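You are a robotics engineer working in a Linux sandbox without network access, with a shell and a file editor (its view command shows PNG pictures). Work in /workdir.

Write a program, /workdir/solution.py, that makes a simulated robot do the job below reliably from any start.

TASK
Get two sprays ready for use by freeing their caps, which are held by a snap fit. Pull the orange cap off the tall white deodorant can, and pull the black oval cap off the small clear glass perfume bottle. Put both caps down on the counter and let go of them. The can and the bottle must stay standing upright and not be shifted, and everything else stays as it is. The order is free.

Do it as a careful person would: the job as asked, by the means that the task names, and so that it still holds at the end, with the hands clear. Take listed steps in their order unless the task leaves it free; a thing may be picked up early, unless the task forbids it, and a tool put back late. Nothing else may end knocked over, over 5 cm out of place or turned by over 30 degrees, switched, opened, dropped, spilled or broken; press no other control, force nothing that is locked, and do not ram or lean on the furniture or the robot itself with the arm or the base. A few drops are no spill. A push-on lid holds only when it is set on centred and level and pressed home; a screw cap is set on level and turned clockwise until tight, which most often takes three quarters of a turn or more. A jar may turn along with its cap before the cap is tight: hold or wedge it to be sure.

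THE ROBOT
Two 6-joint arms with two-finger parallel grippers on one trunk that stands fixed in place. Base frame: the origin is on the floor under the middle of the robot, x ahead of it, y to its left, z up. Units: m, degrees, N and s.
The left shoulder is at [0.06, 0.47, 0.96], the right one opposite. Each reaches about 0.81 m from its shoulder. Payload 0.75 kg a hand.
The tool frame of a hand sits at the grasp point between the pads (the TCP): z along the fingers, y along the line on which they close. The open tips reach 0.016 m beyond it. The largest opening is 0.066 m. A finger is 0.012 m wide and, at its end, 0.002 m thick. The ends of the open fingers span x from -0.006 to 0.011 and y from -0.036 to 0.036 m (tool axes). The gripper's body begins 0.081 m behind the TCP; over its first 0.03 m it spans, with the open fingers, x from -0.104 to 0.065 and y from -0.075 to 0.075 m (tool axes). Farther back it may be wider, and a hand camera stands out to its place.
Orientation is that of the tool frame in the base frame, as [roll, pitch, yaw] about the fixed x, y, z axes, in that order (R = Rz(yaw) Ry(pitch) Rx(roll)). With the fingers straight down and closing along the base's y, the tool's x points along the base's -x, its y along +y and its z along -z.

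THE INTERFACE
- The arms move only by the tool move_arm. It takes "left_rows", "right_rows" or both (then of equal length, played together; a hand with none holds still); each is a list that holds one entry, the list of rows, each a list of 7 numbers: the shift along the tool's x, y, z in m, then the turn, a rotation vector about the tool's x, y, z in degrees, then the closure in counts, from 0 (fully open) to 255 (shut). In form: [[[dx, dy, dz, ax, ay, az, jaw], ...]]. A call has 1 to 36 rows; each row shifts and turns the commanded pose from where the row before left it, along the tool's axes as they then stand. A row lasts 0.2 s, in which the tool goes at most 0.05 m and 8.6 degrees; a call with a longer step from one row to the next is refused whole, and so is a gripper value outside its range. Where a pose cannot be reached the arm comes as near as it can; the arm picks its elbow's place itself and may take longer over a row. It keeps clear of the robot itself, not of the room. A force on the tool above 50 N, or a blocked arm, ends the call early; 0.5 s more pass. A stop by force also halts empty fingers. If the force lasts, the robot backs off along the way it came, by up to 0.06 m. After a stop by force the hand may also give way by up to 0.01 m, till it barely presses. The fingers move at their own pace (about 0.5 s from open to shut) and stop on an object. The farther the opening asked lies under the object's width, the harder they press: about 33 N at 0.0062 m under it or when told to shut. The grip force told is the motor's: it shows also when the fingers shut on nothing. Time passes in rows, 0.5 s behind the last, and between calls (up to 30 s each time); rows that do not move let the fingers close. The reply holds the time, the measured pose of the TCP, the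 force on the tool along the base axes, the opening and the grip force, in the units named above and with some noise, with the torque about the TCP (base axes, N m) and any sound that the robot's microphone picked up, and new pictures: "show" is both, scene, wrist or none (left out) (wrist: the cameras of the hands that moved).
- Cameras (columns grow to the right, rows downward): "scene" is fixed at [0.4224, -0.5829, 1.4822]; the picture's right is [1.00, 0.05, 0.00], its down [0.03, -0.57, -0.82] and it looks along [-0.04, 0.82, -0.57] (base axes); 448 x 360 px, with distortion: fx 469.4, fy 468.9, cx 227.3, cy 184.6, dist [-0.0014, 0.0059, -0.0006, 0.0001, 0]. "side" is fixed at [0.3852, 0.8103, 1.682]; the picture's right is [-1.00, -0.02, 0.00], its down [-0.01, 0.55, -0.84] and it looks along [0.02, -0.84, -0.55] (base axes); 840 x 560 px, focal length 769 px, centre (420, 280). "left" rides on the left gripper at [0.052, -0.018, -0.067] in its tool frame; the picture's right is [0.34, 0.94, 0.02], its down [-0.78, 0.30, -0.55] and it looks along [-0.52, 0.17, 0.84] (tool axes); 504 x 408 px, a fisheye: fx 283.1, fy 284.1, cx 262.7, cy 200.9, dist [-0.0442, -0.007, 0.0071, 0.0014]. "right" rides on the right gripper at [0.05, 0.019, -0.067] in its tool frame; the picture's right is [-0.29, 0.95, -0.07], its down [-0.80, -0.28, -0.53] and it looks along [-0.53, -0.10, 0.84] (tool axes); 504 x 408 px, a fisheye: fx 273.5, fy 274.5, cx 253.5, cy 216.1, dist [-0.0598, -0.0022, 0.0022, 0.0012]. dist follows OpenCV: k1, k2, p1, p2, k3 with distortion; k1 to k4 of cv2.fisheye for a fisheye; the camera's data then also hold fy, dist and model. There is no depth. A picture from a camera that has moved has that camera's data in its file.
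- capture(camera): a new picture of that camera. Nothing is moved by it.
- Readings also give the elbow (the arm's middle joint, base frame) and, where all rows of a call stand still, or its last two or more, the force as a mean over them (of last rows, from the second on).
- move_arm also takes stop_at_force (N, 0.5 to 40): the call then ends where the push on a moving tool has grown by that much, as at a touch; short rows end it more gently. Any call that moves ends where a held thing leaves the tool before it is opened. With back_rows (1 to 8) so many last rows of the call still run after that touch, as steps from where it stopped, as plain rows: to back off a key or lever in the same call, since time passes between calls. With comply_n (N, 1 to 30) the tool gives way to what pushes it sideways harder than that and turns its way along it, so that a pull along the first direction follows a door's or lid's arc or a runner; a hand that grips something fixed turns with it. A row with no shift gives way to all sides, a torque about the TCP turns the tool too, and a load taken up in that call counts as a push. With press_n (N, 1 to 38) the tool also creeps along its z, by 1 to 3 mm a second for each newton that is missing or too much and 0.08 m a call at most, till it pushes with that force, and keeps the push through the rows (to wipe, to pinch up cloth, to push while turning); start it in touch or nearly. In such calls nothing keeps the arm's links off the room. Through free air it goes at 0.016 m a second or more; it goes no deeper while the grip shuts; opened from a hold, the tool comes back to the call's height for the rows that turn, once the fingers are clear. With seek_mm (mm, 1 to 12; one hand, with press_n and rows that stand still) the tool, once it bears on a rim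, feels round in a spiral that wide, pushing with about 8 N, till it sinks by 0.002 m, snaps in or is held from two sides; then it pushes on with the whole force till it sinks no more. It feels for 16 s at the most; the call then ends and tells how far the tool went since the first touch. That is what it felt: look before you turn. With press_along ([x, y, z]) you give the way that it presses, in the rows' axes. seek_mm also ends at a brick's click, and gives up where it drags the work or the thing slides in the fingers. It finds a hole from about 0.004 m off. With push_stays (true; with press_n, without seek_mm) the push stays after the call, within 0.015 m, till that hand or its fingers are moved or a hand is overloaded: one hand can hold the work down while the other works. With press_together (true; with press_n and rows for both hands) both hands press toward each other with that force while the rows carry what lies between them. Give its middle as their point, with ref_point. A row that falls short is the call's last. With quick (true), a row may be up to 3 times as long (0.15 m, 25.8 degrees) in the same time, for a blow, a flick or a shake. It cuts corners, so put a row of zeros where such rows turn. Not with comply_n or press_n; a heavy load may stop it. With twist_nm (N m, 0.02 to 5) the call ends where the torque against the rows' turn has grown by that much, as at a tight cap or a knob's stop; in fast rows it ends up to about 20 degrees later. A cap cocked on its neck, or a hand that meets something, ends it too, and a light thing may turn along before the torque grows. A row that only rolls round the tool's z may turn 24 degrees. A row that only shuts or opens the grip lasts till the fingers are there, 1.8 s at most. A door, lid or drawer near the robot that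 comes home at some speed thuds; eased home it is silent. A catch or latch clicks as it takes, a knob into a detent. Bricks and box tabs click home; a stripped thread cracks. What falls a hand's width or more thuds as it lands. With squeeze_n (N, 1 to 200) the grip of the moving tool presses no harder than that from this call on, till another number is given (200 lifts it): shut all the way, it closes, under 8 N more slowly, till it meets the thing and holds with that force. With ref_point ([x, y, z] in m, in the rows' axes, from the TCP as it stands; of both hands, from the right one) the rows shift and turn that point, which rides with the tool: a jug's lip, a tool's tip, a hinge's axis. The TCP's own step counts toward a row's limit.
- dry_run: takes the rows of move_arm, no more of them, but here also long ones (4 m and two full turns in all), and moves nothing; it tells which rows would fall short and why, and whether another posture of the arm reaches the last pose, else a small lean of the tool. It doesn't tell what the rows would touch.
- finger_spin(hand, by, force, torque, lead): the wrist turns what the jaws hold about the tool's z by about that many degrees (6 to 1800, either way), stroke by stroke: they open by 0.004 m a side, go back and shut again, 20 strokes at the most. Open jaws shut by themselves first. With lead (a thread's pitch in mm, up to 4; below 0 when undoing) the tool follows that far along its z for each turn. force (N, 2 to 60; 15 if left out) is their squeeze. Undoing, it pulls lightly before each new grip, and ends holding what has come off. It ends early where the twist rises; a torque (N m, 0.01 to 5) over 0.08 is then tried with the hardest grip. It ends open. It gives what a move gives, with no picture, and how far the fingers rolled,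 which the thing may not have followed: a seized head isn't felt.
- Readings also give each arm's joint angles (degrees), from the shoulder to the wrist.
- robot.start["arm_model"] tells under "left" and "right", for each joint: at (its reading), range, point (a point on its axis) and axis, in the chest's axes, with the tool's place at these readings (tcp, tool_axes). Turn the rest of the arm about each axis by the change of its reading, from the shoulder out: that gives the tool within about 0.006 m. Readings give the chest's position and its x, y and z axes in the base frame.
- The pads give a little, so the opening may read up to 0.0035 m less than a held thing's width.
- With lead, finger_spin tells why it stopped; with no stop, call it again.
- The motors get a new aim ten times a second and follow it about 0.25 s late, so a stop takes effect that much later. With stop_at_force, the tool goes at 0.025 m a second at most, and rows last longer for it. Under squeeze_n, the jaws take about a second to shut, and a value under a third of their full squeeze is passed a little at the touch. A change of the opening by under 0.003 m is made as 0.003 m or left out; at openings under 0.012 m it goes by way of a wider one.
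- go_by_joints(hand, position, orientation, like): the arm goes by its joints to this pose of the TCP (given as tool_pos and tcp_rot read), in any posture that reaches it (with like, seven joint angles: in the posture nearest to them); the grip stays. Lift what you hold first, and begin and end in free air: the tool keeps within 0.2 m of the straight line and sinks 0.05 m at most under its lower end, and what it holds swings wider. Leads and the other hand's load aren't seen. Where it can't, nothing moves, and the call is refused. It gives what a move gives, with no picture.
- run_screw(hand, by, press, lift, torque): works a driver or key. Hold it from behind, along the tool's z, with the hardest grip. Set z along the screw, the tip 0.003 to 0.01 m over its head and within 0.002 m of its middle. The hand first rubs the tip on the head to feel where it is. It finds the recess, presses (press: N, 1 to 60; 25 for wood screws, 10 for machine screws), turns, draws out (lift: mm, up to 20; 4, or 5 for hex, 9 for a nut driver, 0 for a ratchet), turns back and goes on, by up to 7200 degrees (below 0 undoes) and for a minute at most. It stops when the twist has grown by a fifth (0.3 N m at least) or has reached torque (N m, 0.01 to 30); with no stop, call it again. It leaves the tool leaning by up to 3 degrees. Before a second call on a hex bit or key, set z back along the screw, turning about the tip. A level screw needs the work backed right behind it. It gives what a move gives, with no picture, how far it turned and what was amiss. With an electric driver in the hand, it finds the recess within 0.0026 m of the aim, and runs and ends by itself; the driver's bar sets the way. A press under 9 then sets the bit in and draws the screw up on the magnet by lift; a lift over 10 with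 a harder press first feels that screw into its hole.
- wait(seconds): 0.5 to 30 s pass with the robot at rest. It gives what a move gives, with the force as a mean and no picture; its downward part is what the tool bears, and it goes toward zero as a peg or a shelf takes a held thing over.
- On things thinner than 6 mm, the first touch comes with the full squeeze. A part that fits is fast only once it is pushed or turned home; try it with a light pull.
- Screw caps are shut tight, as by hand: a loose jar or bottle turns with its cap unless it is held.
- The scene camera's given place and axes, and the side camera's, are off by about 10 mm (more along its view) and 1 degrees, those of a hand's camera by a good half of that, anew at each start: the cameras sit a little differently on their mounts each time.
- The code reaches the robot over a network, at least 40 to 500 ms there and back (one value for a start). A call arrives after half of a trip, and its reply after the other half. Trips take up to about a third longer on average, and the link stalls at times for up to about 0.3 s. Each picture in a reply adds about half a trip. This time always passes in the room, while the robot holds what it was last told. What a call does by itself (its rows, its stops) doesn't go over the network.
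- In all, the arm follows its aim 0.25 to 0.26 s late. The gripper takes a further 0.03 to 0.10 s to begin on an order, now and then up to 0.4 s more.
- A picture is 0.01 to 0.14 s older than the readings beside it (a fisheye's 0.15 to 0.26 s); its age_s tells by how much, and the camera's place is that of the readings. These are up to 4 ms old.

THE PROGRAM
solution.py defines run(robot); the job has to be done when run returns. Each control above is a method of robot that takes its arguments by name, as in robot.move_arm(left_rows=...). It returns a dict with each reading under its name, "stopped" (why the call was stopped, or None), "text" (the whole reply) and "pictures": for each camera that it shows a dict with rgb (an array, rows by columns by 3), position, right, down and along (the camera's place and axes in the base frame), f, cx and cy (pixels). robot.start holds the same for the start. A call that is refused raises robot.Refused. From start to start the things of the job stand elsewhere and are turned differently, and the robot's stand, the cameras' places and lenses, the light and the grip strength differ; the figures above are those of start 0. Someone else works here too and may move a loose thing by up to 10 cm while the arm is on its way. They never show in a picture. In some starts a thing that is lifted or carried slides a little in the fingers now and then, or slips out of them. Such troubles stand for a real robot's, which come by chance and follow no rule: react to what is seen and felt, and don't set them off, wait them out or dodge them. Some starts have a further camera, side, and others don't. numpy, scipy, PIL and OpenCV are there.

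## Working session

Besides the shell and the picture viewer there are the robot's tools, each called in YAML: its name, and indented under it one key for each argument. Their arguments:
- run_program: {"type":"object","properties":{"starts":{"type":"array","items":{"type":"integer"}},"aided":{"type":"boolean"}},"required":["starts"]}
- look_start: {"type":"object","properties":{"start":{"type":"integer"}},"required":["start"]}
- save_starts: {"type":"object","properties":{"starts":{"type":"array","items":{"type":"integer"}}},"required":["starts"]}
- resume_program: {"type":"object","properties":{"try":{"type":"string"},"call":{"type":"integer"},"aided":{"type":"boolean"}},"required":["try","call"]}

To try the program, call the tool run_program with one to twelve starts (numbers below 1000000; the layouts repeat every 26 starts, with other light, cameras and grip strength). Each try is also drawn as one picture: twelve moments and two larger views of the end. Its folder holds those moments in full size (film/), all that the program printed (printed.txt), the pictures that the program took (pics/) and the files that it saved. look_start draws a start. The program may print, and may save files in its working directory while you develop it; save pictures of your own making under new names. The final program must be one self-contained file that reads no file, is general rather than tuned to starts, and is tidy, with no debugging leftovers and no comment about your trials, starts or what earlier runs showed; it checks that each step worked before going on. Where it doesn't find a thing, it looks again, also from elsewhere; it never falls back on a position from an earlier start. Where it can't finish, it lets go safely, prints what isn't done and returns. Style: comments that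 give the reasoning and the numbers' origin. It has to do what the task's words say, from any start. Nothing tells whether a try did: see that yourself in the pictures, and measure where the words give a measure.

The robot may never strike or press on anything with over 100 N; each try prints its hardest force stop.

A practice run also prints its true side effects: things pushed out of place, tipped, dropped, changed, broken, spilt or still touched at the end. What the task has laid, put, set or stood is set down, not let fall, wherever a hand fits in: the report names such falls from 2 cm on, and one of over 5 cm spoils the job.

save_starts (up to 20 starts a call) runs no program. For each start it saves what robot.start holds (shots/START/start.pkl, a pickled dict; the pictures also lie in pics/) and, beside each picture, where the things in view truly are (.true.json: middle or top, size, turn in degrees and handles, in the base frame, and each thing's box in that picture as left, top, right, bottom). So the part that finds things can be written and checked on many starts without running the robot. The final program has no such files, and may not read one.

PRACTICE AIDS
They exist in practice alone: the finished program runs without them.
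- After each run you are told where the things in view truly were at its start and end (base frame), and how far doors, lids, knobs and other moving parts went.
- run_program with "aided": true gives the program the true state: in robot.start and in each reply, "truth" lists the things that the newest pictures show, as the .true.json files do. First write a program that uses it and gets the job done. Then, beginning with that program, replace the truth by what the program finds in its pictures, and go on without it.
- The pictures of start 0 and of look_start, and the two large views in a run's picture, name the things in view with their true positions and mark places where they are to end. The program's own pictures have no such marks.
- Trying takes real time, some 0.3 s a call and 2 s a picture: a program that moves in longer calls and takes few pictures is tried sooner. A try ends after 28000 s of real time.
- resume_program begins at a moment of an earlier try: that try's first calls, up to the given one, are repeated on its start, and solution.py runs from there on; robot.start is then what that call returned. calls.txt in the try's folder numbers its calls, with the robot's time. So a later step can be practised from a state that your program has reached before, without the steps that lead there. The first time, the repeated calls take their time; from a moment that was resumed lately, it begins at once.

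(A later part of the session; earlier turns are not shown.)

```bash
cd /workdir/dev && wc -l main.py && sed -n 1,420p main.py
```

```text
1304 main.py
"""Pull the snap caps off a deodorant can and a perfume bottle and put them on the counter.

One hand holds the spray where it stands while the other pulls its cap straight up.
The joint readings are off by degrees, which would push a spray over, so every hand
picture also calibrates its arm: the fingers show where the camera sits, the room's
edges show its tilt, and a cap of known size shows its distance.

Lengths are in m and angles in radians, unless a name or a comment says otherwise.
"""
import itertools
from dataclasses import dataclass, replace
from typing import NamedTuple

import cv2
import numpy as np
from scipy.optimize import least_squares
from scipy.spatial.transform import Rotation

DEG = np.pi / 180
UP = np.array([0.0, 0.0, 1.0])
SIDE = {"left": 1, "right": -1}  # sign of y on that arm's side
OTHER = {"left": "right", "right": "left"}


class Setback(Exception):
    """A step did not work; the text says what was seen or felt."""


# ---------------------------------------------------------------- geometry

def turn(axis, angle):
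    """Rotation matrices about the x, y or z axis (0, 1, 2) for an array of angles."""
    i, j = (axis + 1) % 3, (axis + 2) % 3
    m = np.zeros(np.shape(angle) + (3, 3))
    m[..., axis, axis] = 1
    m[..., i, i] = m[..., j, j] = np.cos(angle)
    m[..., j, i] = np.sin(angle)
    m[..., i, j] = -m[..., j, i]
    return m


def rotvec(matrix):
    return Rotation.from_matrix(matrix).as_rotvec()


def rotmat(vector):
    return Rotation.from_rotvec(vector).as_matrix()


def norm(v):
    return np.linalg.norm(v, axis=-1)


def unit(v):
    return v / (norm(v)[..., None] + 1e-12)


def half_turn(angle):
    """The same angle within +-90 degrees, for things that look alike when turned half round."""
    return (angle + np.pi / 2) % np.pi - np.pi / 2


def grid(*axes):
    return np.stack(np.meshgrid(*axes, indexing="ij"), -1).reshape(-1, len(axes))


def pointing(heading, pitch):
    """Tool axes with the fingers `pitch` below level, closing level, the big housing on top."""
    return turn(2, heading) @ turn(1, pitch + 90 * DEG)


# ---------------------------------------------------------------- the arm

# Link lengths and the upper arm's built-in crook follow from robot.start["arm_model"].
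UPPER_ARM, FOREARM, HAND = 0.30585, 0.300, 0.1997
CROOK = 11.23 * DEG
SHOULDER = {h: np.array([0.06, 0.47 * s, 0.96]) for h, s in SIDE.items()}
# Joints: waist, shoulder, elbow, forearm roll, wrist bend, hand roll. Their ranges are cut
# so that elbow and wrist never straighten: there the robot could flip to another posture.
JOINT_MIN = np.array([-120, -60, 17, -160, 9, -160]) * DEG
JOINT_MAX = np.array([120, 69, 150, 160, 123, 160]) * DEG
# Servo stiffness in N m/rad, from the force read against the lag while pressing.
STIFFNESS = np.array([150, 240, 350, 55, 125, 30])
MOST_STRAIN = 4.8 * DEG  # with its sag, the shoulder would else count as blocked (7 degrees)
OPEN, SHUT, FULL_OPENING = 0, 255, 0.066


def links(q):
    """Elbow, wrist and TCP as seen from the shoulder, and the tool's axes."""
    waist = turn(2, q[..., 0])
    elbow = UPPER_ARM * (waist @ turn(1, q[..., 1] + CROOK - 90 * DEG))[..., 0]
    fore = waist @ turn(1, q[..., 1] + q[..., 2] - 90 * DEG)
    wrist = elbow + FOREARM * fore[..., 0]
    axes = fore @ turn(0, q[..., 3]) @ turn(1, q[..., 4]) @ turn(0, q[..., 5]) @ turn(1, 90 * DEG)
    return elbow, wrist, wrist + HAND * axes[..., 2], axes


def solve_joints(tcp, axes):
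    """Joints (elbow up, wrist bend positive) for a TCP seen from the shoulder; NaN if none."""
    wrist = tcp - HAND * axes[..., 2]
    d = norm(wrist)
    with np.errstate(invalid="ignore"):
        rise = np.arccos((UPPER_ARM**2 + d**2 - FOREARM**2) / (2 * UPPER_ARM * d))
        bend = np.arccos((d**2 - UPPER_ARM**2 - FOREARM**2) / (2 * UPPER_ARM * FOREARM))
    waist = np.arctan2(wrist[..., 1], wrist[..., 0])
    shoulder = 90 * DEG - CROOK - rise - np.arcsin(wrist[..., 2] / d)
    elbow = bend + CROOK
    m = turn(1, 90 * DEG - shoulder - elbow) @ turn(2, -waist) @ axes @ turn(1, -90 * DEG)
    return np.stack([waist, shoulder, elbow, np.arctan2(m[..., 1, 0], -m[..., 2, 0]),
                     np.arccos(m[..., 0, 0].clip(-1, 1)),
                     np.arctan2(m[..., 0, 1], m[..., 0, 2])], -1)


def distance(a, b):
    """How far two postures are apart: by the TCP, or by a joint at 0.25 m a radian."""
    return max(norm(links(a)[2] - links(b)[2]), 0.25 * abs(a - b).max())


def subdivide(waypoints, step):
    """Joint waypoints with so many more between them that none are over `step` apart."""
    return np.vstack([waypoints[0]] + [np.linspace(a, b, int(distance(a, b) / step) + 2)[1:]
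                                       for a, b in zip(waypoints, waypoints[1:])])


def in_range(q, slack=0.0):
    return ((q >= JOINT_MIN - slack) & (q <= JOINT_MAX + slack)).all(-1)


def link_rates(q):
    """How elbow, wrist, TCP and tool axes move per radian of each joint (6 x 3 each)."""
    step = 1e-5
    now, then = links(q), links(q + step * np.eye(6))
    shifts = [(b - a) / step for a, b in zip(now[:3], then[:3])]
    return *shifts, rotvec(then[3] @ now[3].T) / step


def lag(q, direction):
    """How far the joints rest from their command after moving in `direction` (-1, 0, 1 each).

    Sag and friction both grow with the weight on a joint. The figures (degrees, and degrees
    per N m of the arm's lumped masses in kg) were fitted to the readings of free moves.
    """
    elbow, wrist, tcp, _ = link_rates(q)
    weight = -9.81 * (1.1 * elbow + 1.19 * wrist + 0.49 * tcp)[:, 2]
    sag = [0, 0.26, 0, 0, 0, 0] + weight * [0, 0.109, 0.093, 0.56, 0.19, 0]
    friction = [0.16, 0.38, 0, 0.18, 0.11, 0.23] + abs(weight) * [0, 0.077, 0.087, 0, 0.24, 0]
    return (sag - direction * friction) * DEG


# Balls (x, y, z, radius in mm, tool frame) that cover the hand, from the stated spans and
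# its outline in the pictures. A finger's y counts from its pad.
FINGER_BALLS = np.array([[3, 1, 11, 6], [-2, 4, -1, 6], [9, 4, -1, 6], [-5, 7, -15, 9],
                         [11, 7, -15, 9], [-8, 11, -33, 13], [14, 11, -33, 13],
                         [-15, 11, -55, 15], [20, 11, -55, 15]]) / 1000
BODY_BALLS = np.array([[x, y, -94, 19] for x in (-8, 10) for y in (-61, -30, 30, 61)]
                      + [[0, 0, -125, 34], [-10, 0, -168, 34], [-78, 0, -122, 30],
                         [-45, 0, -125, 18]]) / 1000
FINGER_COUNT = 2 * len(FINGER_BALLS)
# Straight edges of an open finger's outline as its own camera sees them (ends in mm, tool
# frame), triangulated from both hands' pictures and scaled to the stated opening.
FINGER_EDGES = np.array([[[-24.3, 39.2, -47.1], [-1.4, 33, 16]], [[-1.4, 33, 16], [8.1, 33, 16]],
                         [[8.1, 35, 16], [15.6, 51.1, -21.2]]]) / 1000
PAD_X = 0.002  # a pad's middle lies this far along the tool's x


# ---------------------------------------------------------------- the sprays

def oval_solid(heights, half_widths, half_depths):
    """Surface points of a stack of ellipses given in mm."""
    a = np.linspace(0, 2 * np.pi, 40, endpoint=False)
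    return np.concatenate([np.c_[w * np.cos(a), d * np.sin(a), np.full(len(a), z)]
                           for z, w, d in zip(heights, half_widths, half_depths)]) / 1000


@dataclass(frozen=True, eq=False)
class Spray:
    """A spray's measures. Heights count from the counter; cap outlines are traced from pictures."""
    name: str
    oval: bool  # flat with a black cap, as against round with an orange one
    cap_shape: np.ndarray  # about the cap's middle
    cap_middle: float
    cap_half_height: float
    radius: float
    bare_top: float
    hold_heights: tuple
    pull_heights: tuple
    body_widths: tuple  # across the narrow and the wide way
    cap_widths: tuple


ORANGE_RADII = (18.94, 18.88, 18.0, 16.91, 16.05, 14.73, 12.2, 4.43)
# The fingertips reach 17 mm below the grip, so the can's cap is taken 22 mm above the rim.
CAN = Spray("deodorant can", False,
            oval_solid((-17.5, -8, 2, 8, 12, 14.5, 16.3, 17.5), ORANGE_RADII, ORANGE_RADII),
            cap_middle=0.1965, cap_half_height=0.0175, radius=0.023, bare_top=0.189,
            hold_heights=(0.07, 0.085, 0.10, 0.12, 0.14), pull_heights=(0.192,),
            body_widths=(0.046, 0.046), cap_widths=(0.037, 0.037))
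# The bottle is held just under its shoulders, which keeps the hand's camera off the counter.
BOTTLE = Spray("perfume bottle", True,
               oval_solid((-22.5, -20, -16, -10, -3, 4, 10, 15, 19, 21.5, 22.5),
                          (7.6, 9.44, 12.05, 14.31, 15.35, 15.03, 13.63, 11.28, 8.23, 4.15, 1),
                          (7.7, 8.59, 8.72, 8.77, 8.75, 8.75, 8.78, 8.8, 8.13, 4.52, 0.8)),
               cap_middle=0.078, cap_half_height=0.0225, radius=0.02, bare_top=0.062,
               hold_heights=(0.027, 0.033, 0.039), pull_heights=(0.079, 0.085),
               body_widths=(0.023, 0.037), cap_widths=(0.0175, 0.030))
SPRAYS = (BOTTLE, CAN)


# ---------------------------------------------------------------- pictures

def sample(image, uv):
    """Bilinear values of a float image at an array of pixel positions."""
    flat = np.asarray(uv, np.float32).reshape(-1, 1, 2)
    most = 32000  # cv2.remap takes no longer maps
    parts = [cv2.remap(image, flat[i:i + most], None, cv2.INTER_LINEAR,
                       borderMode=cv2.BORDER_REPLICATE) for i in range(0, len(flat), most)]
    return np.concatenate(parts).reshape(np.shape(uv)[:-1] + image.shape[2:])


def blur(image, sigma):
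    return cv2.GaussianBlur(image.astype(np.float32), (0, 0), sigma)


def find_edges(field, uv, outward, reach):
    """Offset (px) along each normal at which `field` falls most, and that fall over 2 px."""
    t = np.arange(-reach - 1, reach + 1.01, 0.5)
    profile = sample(field, uv[:, None] + t[:, None] * outward[:, None])
    fall, t = profile[:, :-4] - profile[:, 4:], t[2:-2]
    k = (fall * np.exp(-0.5 * (t / reach) ** 2))[:, 1:-1].argmax(1) + 1
    before, peak, after = (fall[np.arange(len(k)), k + i] for i in (-1, 0, 1))
    between = 0.25 * (after - before) / np.maximum(2 * peak - before - after, 1e-6)
    return t[k] + between.clip(-0.5, 0.5), peak


class View:
    """A picture, its camera, and how much each pixel looks like either cap."""

    def __init__(self, picture):
        self.position = np.array(picture["position"], float)
        axes = np.array([picture[k] for k in ("right", "down", "along")], float).T
        self.axes = rotmat(rotvec(axes))
        self.focal = np.array([picture["f"], picture.get("fy", picture["f"])])
        self.centre = np.array([picture["cx"], picture["cy"]])
        self.fisheye = picture.get("model") == "fisheye"
        self.dist = list(picture.get("dist", []))[:4 if self.fisheye else 2]
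        self.hand = self.joints = None
        rgb = np.asarray(picture["rgb"], np.float32)
        self.gray = rgb @ np.float32([0.299, 0.587, 0.114])
        # Counter and tiles are the bright part of any picture, so they serve as white.
        white = np.percentile(self.gray, 85)
        bright = self.gray > 0.7 * white
        self.light = self.gray / white
        self.colour = blur(rgb, 0.7) / np.median(rgb[bright] / self.light[bright, None], 0)
        # The orange cap is 0.3 to 0.4 redder than green (log ratio; the 0.12 calms dark
        # pixels). The black cap has a quarter of white's brightness.
        redness = np.log((self.colour[..., 0] + 0.12) / (self.colour[..., 1] + 0.12))
        self.likeness = {CAN: (redness / 0.3).clip(0, 1.2),
                         BOTTLE: ((0.8 - self.light) / 0.55).clip(0, 1.1)}
        self.hidden = np.pad(np.zeros_like(self.gray)[3:-3, 3:-3], 3, constant_values=1)

    def distort(self, t):
        return t * (1 + sum(k * t ** (2 * i + 2) for i, k in enumerate(self.dist)))

    def pixels(self, local):
        """Pixels of points given in the camera's own axes."""
        r, z = norm(local[..., :2]), local[..., 2]
        t = np.arctan2(r, z) if self.fisheye else (r / np.maximum(z, 1e-6)).clip(0, 1.5)
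        return unit(local[..., :2]) * self.distort(t)[..., None] * self.focal + self.centre

    def project(self, points):
        return self.pixels((points - self.position) @ self.axes)

    def rays(self, uv):
        """Unit directions in the base frame through these pixels."""
        xy = (uv - self.centre) / self.focal
        t = r = norm(xy)[..., None] + 1e-9
        for _ in range(6):
            t = t * r / self.distort(t)
        angle = t if self.fisheye else np.arctan(t)
        return np.concatenate([unit(xy) * np.sin(angle), np.cos(angle)], -1) @ self.axes.T

    def hide(self, points):
        """Mark what lies behind the convex body with these corners as unseen."""
        hull = cv2.convexHull(self.project(points).round().astype(np.int32))
        cv2.fillConvexPoly(self.hidden, hull, 1)

    def hide_balls(self, middles, radii):
        a = np.linspace(0, 2 * np.pi, 12, endpoint=False)[:, None]
        for middle, radius in zip(middles, radii):
            ray = unit(middle - self.position)
            if ray @ self.axes[:, 2] > 0.2:  # no camera sees farther to the side
                level, upward = across(ray)
                self.hide(middle + radius * (level * np.cos(a) + upward * np.sin(a)))

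    def shows(self, points):
        return sample(self.hidden, self.project(points)) < 0.5


def fit_mount(view, tcp, axes):
    """Place and axes of a hand's camera in the tool frame, from the open fingers' outline.

    Also gives the share of that outline that was met.
    """
    place, facing = axes.T @ (view.position - tcp), axes.T @ view.axes
    points, along = np.array([(a + t * (b - a), side * 0.01 * (b - a)) for side in (1, -1)
                              for (a, b), n in zip(FINGER_EDGES * [1, side, 1], (14, 5, 12))
                              for t in np.linspace(0, 1, n + 2)[1:-1]]).transpose(1, 0, 2)

    def pixels(x, p=points):
        return view.pixels((p - place - x[:3]) @ facing @ rotmat(x[3:]))

    def misses(x, edge, weight):
        return np.r_[((pixels(x) - edge) * outward).sum(1) * weight / 0.3, x / spread]

    spread = np.repeat([0.005, 0.5 * DEG], 3)  # the stated error of the camera's data
    x = np.zeros(6)
    outward = unit(pixels(x, points + along) - pixels(x))[:, ::-1] * [1, -1]
    dark = -np.minimum(view.light, 0.6)
    shifts = grid(*[np.linspace(-0.015, 0.015, 16)] * 3)
    uv, soft = pixels(x, points - shifts[:, None]), blur(dark, 3)
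    contrast = sample(soft, uv - 4 * outward) - sample(soft, uv + 4 * outward)
    x[:3] = shifts[contrast.mean(1).argmax()]
    for reach in (10, 5, 3, 3):
        offset, fall = find_edges(dark, pixels(x), outward, reach)
        edge, weight = pixels(x) + offset[:, None] * outward, (fall / 0.1).clip(0, 1)
        x = least_squares(misses, x, x_scale=spread, loss="soft_l1", f_scale=2,
                          args=(edge, weight)).x
    return place + x[:3], facing @ rotmat(x[3:]), (weight * (abs(offset) < 0.7)).mean()


def fit_room(view):
    """The turn that lines a view up with the room's tiles and edges, and its covariance."""
    log = np.log(view.gray + 10)
    crisp = (128 + 400 * (log - blur(log, 4))).clip(0, 255).astype(np.uint8)  # tile joints are faint
    ends = cv2.createLineSegmentDetector().detect(crisp)[0].reshape(-1, 2, 2)
    near_robot = cv2.dilate(np.float32(blur(view.light, 2) < 0.43), np.ones((21, 21)))
    ends = ends[(norm(ends[:, 0] - ends[:, 1]) > 12) & (sample(near_robot, ends.mean(1)) < 0.5)]
    # A line along a room axis spans, with the camera, a plane that contains that axis.
    rays = view.rays(ends)
    planes = np.cross(rays[:, 0], rays[:, 1])
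    length, planes = norm(planes), unit(planes)
    lever = np.sqrt(1 - unit(rays.sum(1)) ** 2).clip(0.25)
    noise = np.hypot(0.4 / (length * view.focal[0]), 0.006)
    tilts = np.arange(-9, 9.1, 1.5) * DEG
    turns = rotmat(grid(tilts, tilts, np.arange(-15, 15.1, 1.5) * DEG))
    miss = (abs(planes @ turns.transpose(0, 2, 1)) / lever).min(-1) / np.hypot(noise, 0.015)
    best = turns[(np.exp(-miss**2 / 2) @ length).argmax()]
    for _ in range(15):
        turned = planes @ best.T
        axis = np.eye(3)[(abs(turned) / lever).argmin(1)]
        scale = (lever * axis).sum(1) * noise
        miss, rate = (turned * axis).sum(1) / scale, np.cross(turned, axis) / scale[:, None]
        weight = 1 / (1 + (miss / 2) ** 2) ** 2
        information = rate.T @ (weight[:, None] * rate) + 100 * np.eye(3)
        best = rotmat(-np.linalg.solve(information, rate.T @ (weight * miss))) @ best
    return best, np.linalg.inv(information)


@dataclass
class Sighting:
    view: View
    middle: np.ndarray
    yaw: float
    covariance: np.ndarray  # of x, y, z and yaw
    match: float  # share of the outline met: 0.8 to 1 for a cap in clear view


def across(ray):
    """Level and upward directions at right angles to a line of sight."""
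    level = unit(np.cross(ray, UP))
    return level, np.cross(level, ray)


def cap_guesses(view, spray, low, high, count):
    """Places in the box low..high where a blob of the cap's colour, size and outline shows."""
    field = blur(view.likeness[spray], 0.8)
    nearest = max(0.06, norm(view.position - view.position.clip(low, high)))
    farthest = norm(np.maximum(abs(view.position - low), abs(view.position - high)))
    places = [np.empty((0, 3))]
    for depth in np.exp(np.arange(np.log(nearest), np.log(farthest) + 0.08, 0.08)):
        step = max(1, 0.003 * view.focal[0] / depth)
        uv = grid(*[np.arange(0, n, step) for n in field.shape[::-1]]).astype(int)
        rays = view.rays(uv[(field * (1 - view.hidden))[uv[:, 1], uv[:, 0]] > 0.55])
        to_height = ((low[2] + high[2]) / 2 - view.position[2]) / rays[:, 2:]
        points = view.position + rays * to_height.clip(depth / 1.04, depth * 1.04)
        places.append(points[((points > low) & (points < high)).all(1)])
    places = np.concatenate(places)
    if not len(places):
        return []
    level, upward = across(unit(places - view.position)[:, None])
    a = np.linspace(0, 2 * np.pi, 16, endpoint=False)[:, None]
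    spokes = unit(level * np.cos(a) + 0.6 * upward * np.sin(a))
    # Neither cap reaches 29 mm from its middle, which rules out the inside of bigger things.
    apart = (sample(field, view.project(places[:, None] + 0.029 * spokes)) < 0.5).mean(1) > 0.35
    if not apart.any():
        return []
    places, spokes = places[apart], spokes[apart].astype(np.float32)
    pixel = norm(places - view.position) / view.focal[0]
    gap = np.maximum(0.0028, 1.3 * pixel)[:, None, None] * spokes
    score = np.zeros(len(places))
    for yaw in np.arange(4 if spray.oval else 1) * 45 * DEG:
        shape = np.float32(spray.cap_shape[::3] @ turn(2, yaw).T)
        rim = places[:, None] + shape[(spokes @ shape.T).argmax(-1)]
        contrast = sample(field, view.project(rim - gap)) - sample(field, view.project(rim + gap))
        score = np.maximum(score, contrast.clip(-0.1, 0.7).mean(1))
    guesses, uv = [], view.project(places)
    while len(guesses) < count and score.max() > 0.2:
        k = score.argmax()
        guesses.append(places[k])
        score[norm(uv - uv[k]) * pixel[k] < 0.015] = 0
    return guesses


def cap_outline(view, shape, middle):
    """48 points of `shape` evenly along its outline, their pixels and outward normals."""
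    ray, points = unit(middle - view.position), shape + middle - view.position
    flat = points @ np.array(across(ray)).T / (points @ ray)[:, None]
    hull = cv2.convexHull(np.float32(1000 * flat), returnPoints=False)[:, 0]
    hull = np.r_[hull, hull[0]]
    way = np.r_[0, np.cumsum(norm(np.diff(flat[hull], axis=0)))]
```

```bash
cd /workdir/dev; cat build.sh; cat wrap.py; cat v.py; cat x_cap.py; cat res.sh; cat ed.py
```

```text
cd /workdir/dev; if [ "$1" = final ]; then cp main.py ../solution.py; else cat main.py wrap.py $2 > ../solution.py; fi


# ---- development wrapper
import pickle, time, traceback
np.set_printoptions(precision=1, suppress=True, linewidth=200)
class _Rec:
    def __init__(s, robot):
        s._r = robot; s.start = robot.start; s.Refused = robot.Refused; s.log = [("start", {}, robot.start)]; s.T = {}
    def __getattr__(s, name):
        def f(**kw):
            r = getattr(s._r, name)(**kw); s.log.append((name, kw, r))
            for t in r.get("truth", []): s.T[t["name"]] = t
            extra = [l for l in r["text"].split("\n") if not l.startswith(("left", "right", "chest", "clock", "picture"))]
            if extra and name != "capture": _say("   !!", len(s.log) - 1, " | ".join(extra)[:400])
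            return r
        return f
_out = open("dbg.txt", "w")
def _say(*a): print(*a, file=_out, flush=True)
def _tr(job, spray):
    n = ("small perfume bottle", "black perfume cap") if spray.oval else ("deodorant can", "deodorant cap")
    return [(t["centre"], t.get("yaw"), t.get("tilt")) for t in (job.robot.T.get(k) for k in n) if t]
def _hook(cls, name, after):
    f = getattr(cls, name)
    def g(self, *a, **k):
        t = time.process_time()
        try: r = f(self, *a, **k)
        except Setback as e:
            _say("  setback in", name, e); raise
        after(self, r, time.process_time() - t, *a); return r
    setattr(cls, name, g)
def _g(g): return f"{g.hand} head {(g.heading/DEG+180)%360-180:.0f} pitch {g.pitch/DEG:.0f} h {g.height} short {g.short} so {STANDOFFS.index(g.standoff)} w {g.width*1e3:.1f}"
def _n(o): return f"#{len(o.robot.log)-1}"
_pg = plan_grips
def plan_grips(w, sp):
    t = time.process_time(); a, b = _pg(w, sp); A, B = (w.balls(g.hand, g.joints(w), g.width) for g in (a, b))
    _say("plan", sp.name, "hold", _g(a), "| pull", _g(b), f"gaps {w.gap(*A,sp)*1e3:.0f} {w.gap(*B,sp)*1e3:.0f} {ball_gap(A,B)*1e3:.0f} {time.process_time()-t:.0f}s"); return a, b
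_hook(Job, "survey", lambda s, r, t, *a: _say(_n(s), "survey", [(x.name, s.world.foot(x) * 1e3, round(s.world.yaw(x) / DEG)) for x in s.world.located], "mount", [round(float(m[2]), 2) for m in s.world.mount.values()], "off", s.world.x[:12] / DEG, s.world.x[12:18] * 1e3, f"{t:.1f}s"))
_hook(World, "see_cap", lambda s, r, t, sp, g: _say("    cap", sp.name[:4], g.view.hand, f"match {g.match:.2f}", "seen", g.middle * 1e3, f"{g.yaw/DEG%180:.0f}", "ok" if r else "REJECTED", "->", s.foot(sp) * 1e3, f"{s.yaw(sp)/DEG%180:.0f}"))
_hook(Job, "sight", lambda s, r, t, sp, v: r or _say(_n(s), "sight FAILED", sp.name, [x.hand for x in v]))
_hook(Arms, "settle", lambda s, r, t, h, g, w: _say(_n(s), "settle", h, f"{r:.2f}", (links(s.joints(h))[2] - links(g)[2]) * 1e3, rotvec(links(s.joints(h))[3] @ links(g)[3].T) / DEG, "q", s.joints(h) / DEG, s.reply[h + "_force"]))
_hook(Job, "slide", lambda s, r, t, g, a, b, *c: b or _say(_n(s), "slid", g.hand, (links(s.arms.joints(g.hand))[2] - links(r)[2]) * 1e3))
_hook(Job, "take", lambda s, r, t, g, *a: _say(_n(s), "took", _g(g), s.arms.opening(g.hand), s.arms.reply[g.hand + "_grip_force"], _tr(s, g.spray)))
def _put(s, r, t):
    sp = list(s.world.laid)[-1]; h = next(k for k in s.robot.log[-1][1] if "rows" in k)[:-5]
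    _say(_n(s), "put", s.world.laid[sp] * 1e3, np.array([x[2].get(h + "_tool_pos", [0] * 3)[2] for x in s.robot.log[-11:-1]]) * 1e3, _tr(s, sp))
_hook(Job, "put_down", _put)
_hook(Arms, "set_opening", lambda s, r, t, h, o: 0 < o < 0.066 and _say(_n(s), "opening", h, round(o, 4), s.opening(h)))
_pull = Job.pull
def _p(s, *a):
    n = len(s.robot.log); p0 = {h: s.arms.pose(h)[0] for h in SIDE}
    try: return _pull(s, *a)
    finally:
        L = [r for _, _, r in s.robot.log[n:]]; r = L[max(len(L) - 2, 0)]
        _say("PULLED", s.engaged[a[1]].spray.name[:4], a[1], f"r {norm(links(s.arms.joints(a[1]))[2]):.2f} pitch {s.engaged[a[1]].pitch/DEG:.0f} ff", list(a[2])[max(len(L) - 2, 0)], s.arms.heard, "grip", r[a[1] + "_grip_force"], "open", L[0][a[1] + "_opening"], L[-1][a[1] + "_opening"], "holder drift", (s.arms.pose(a[0])[0] - p0[a[0]]) * 1e3)
        for k, (_, _, r) in enumerate(s.robot.log[n:]):
            if "left_force" in r: _say("    pull", n + k, *[f"{h[0]} {(np.array(r[h+'_tool_pos'])-p0[h])*1e3} F{np.array(r[h+'_force']).round()} {r[h+'_opening']}" for h in SIDE])
Job.pull = _p
_run = run
def run(robot):
    rec = _Rec(robot)
    try: _run(rec)
    except Exception:
        _say(traceback.format_exc()); print(traceback.format_exc()[-600:])
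    finally:
        F = [(round(float(norm(np.array(r[h + "_force"])))), k) for k, (_, _, r) in enumerate(rec.log) for h in SIDE if h + "_force" in r]
        _say("max force read", max(F), "cpu", round(time.process_time()))
        pickle.dump(rec.log, open("log.pkl", "wb"))
def _save(s):
    w, a = s.world, s.arms
    pickle.dump(dict(x=w.x, P=w.covariance, mount=w.mount, free=w.free.astype("f2"), cl=w.to_clutter.astype("f2"), bare=[k.oval for k in w.bare], jaw=a.jaw, command=a.command, direction=a.direction, trim=a.trim,
        engaged={h: (g.hand, g.spray.oval, g.pulling, tuple(g.standoff), g.heading, g.pitch, g.height, g.short) for h, g in s.engaged.items()}), open(f"state{len(s.robot.log)-1}.pkl", "wb"))
_hook(Job, "take", lambda s, *a: _save(s))
_hook(Job, "survey", lambda s, *a: s.world.free is not None and _save(s))
def _load(s, blob):
    import base64, zlib
    d = pickle.loads(zlib.decompress(base64.b64decode(blob))); w, a = s.world, s.arms; sp = lambda o: BOTTLE if o else CAN
    w.x, w.covariance, w.mount, w.free, w.to_clutter = d["x"], d["P"], d["mount"], d["free"].astype("f4"), d["cl"].astype("f4")
    w.located = set(SPRAYS); w.bare = set(map(sp, d["bare"])); a.jaw, a.command, a.direction, a.trim = d["jaw"], d["command"], d["direction"], d["trim"]
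    s.engaged = {h: Grip(g[0], sp(g[1]), g[2], Standoff(*g[3]), *g[4:]) for h, g in d["engaged"].items()}
def _pl(s,holder,puller,forces):
    a=s.arms; g={h:a.joints(h) for h in SIDE}; z0=a.pose(puller)[0][2]; a.heard=''
    for h in SIDE: a.relax(h)
    for f in forces:
        up=a.pose(puller)[0][2]-z0
        a.send({holder:[a.command_for(holder,g[holder],-min(22,.75*f+3))],puller:[a.command_for(puller,raised(g[puller],up),f)]})
        if 'pop' in a.heard or a.opening(puller)<.033: break
    a.send({holder:[a.command_for(holder,g[holder],-8)],puller:[a.command_for(puller,a.joints(puller),0)]})
_pull=_pl
_R=range(9,42,3); _V=[(48,0,.197,_R)]
def _trial(s,hold,p,sh,z,forces,hd=None):
    w,a=s.world,s.arms; h=OTHER[hold.hand]
    H=w.heading(h,w.foot(CAN))+np.arange(-70,71,2)*DEG if hd is None else np.array([hd*DEG]); n=np.ones(len(H))
    GG=Grip(h,CAN,True,STANDOFFS[0],H,p*DEG*n,z*n,sh*n); c=grip_costs(w,GG)+pair_cost(GG.balls(w),hold.balls(w))
    if not np.isfinite(c.min()): _say('TRIAL none',p); return
    G=Grip(h,CAN,True,STANDOFFS[0],H[c.argmin()],p*DEG,z,sh)
    s.travel(h,G.joints(w,1)); k=w.PLACE[CAN]; w.covariance[k,k]+=np.diag([.003,.003,0])**2; s.sight(CAN,[s.view(h)])
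    _say('TRIAL',_g(G),_tr(s,CAN))
    q=a.joints(hold.hand); a.relax(hold.hand); a.send({hold.hand:[a.command_for(hold.hand,q,-12)]})
    s.take(G,1); s.pull(hold.hand,h,forces)
    if 'pop' in a.heard: return True
    s.withdraw(h)
def _x(s):
    _load(s,_BLOB); s.arms.adrift=set(); hold=list(s.engaged.values())[0]
    for v in _V:
        if _trial(s,hold,*v): break
Job.run=_x
# usage: res.sh statefile experiment.py  -> solution.py with _BLOB
cd /workdir/dev; python3 -c "
import base64,zlib,sys
print('_BLOB=%r'%base64.b64encode(zlib.compress(open('$1','rb').read())).decode())" > blob.py; cat main.py wrap.py blob.py $2 > ../solution.py
s=open('/workdir/dev/main.py').read()
def rep(a,b):
    global s
    assert s.count(a)==1,(s.count(a),a)
    s=s.replace(a,b)
def span(a,z,b):
    global s
    assert s.count(a)==1,(s.count(a),a)
    i=s.index(a); j=s.index(z,i); s=s[:i]+b+s[j:]
def save(): open('/workdir/dev/main.py','w').write(s)
```

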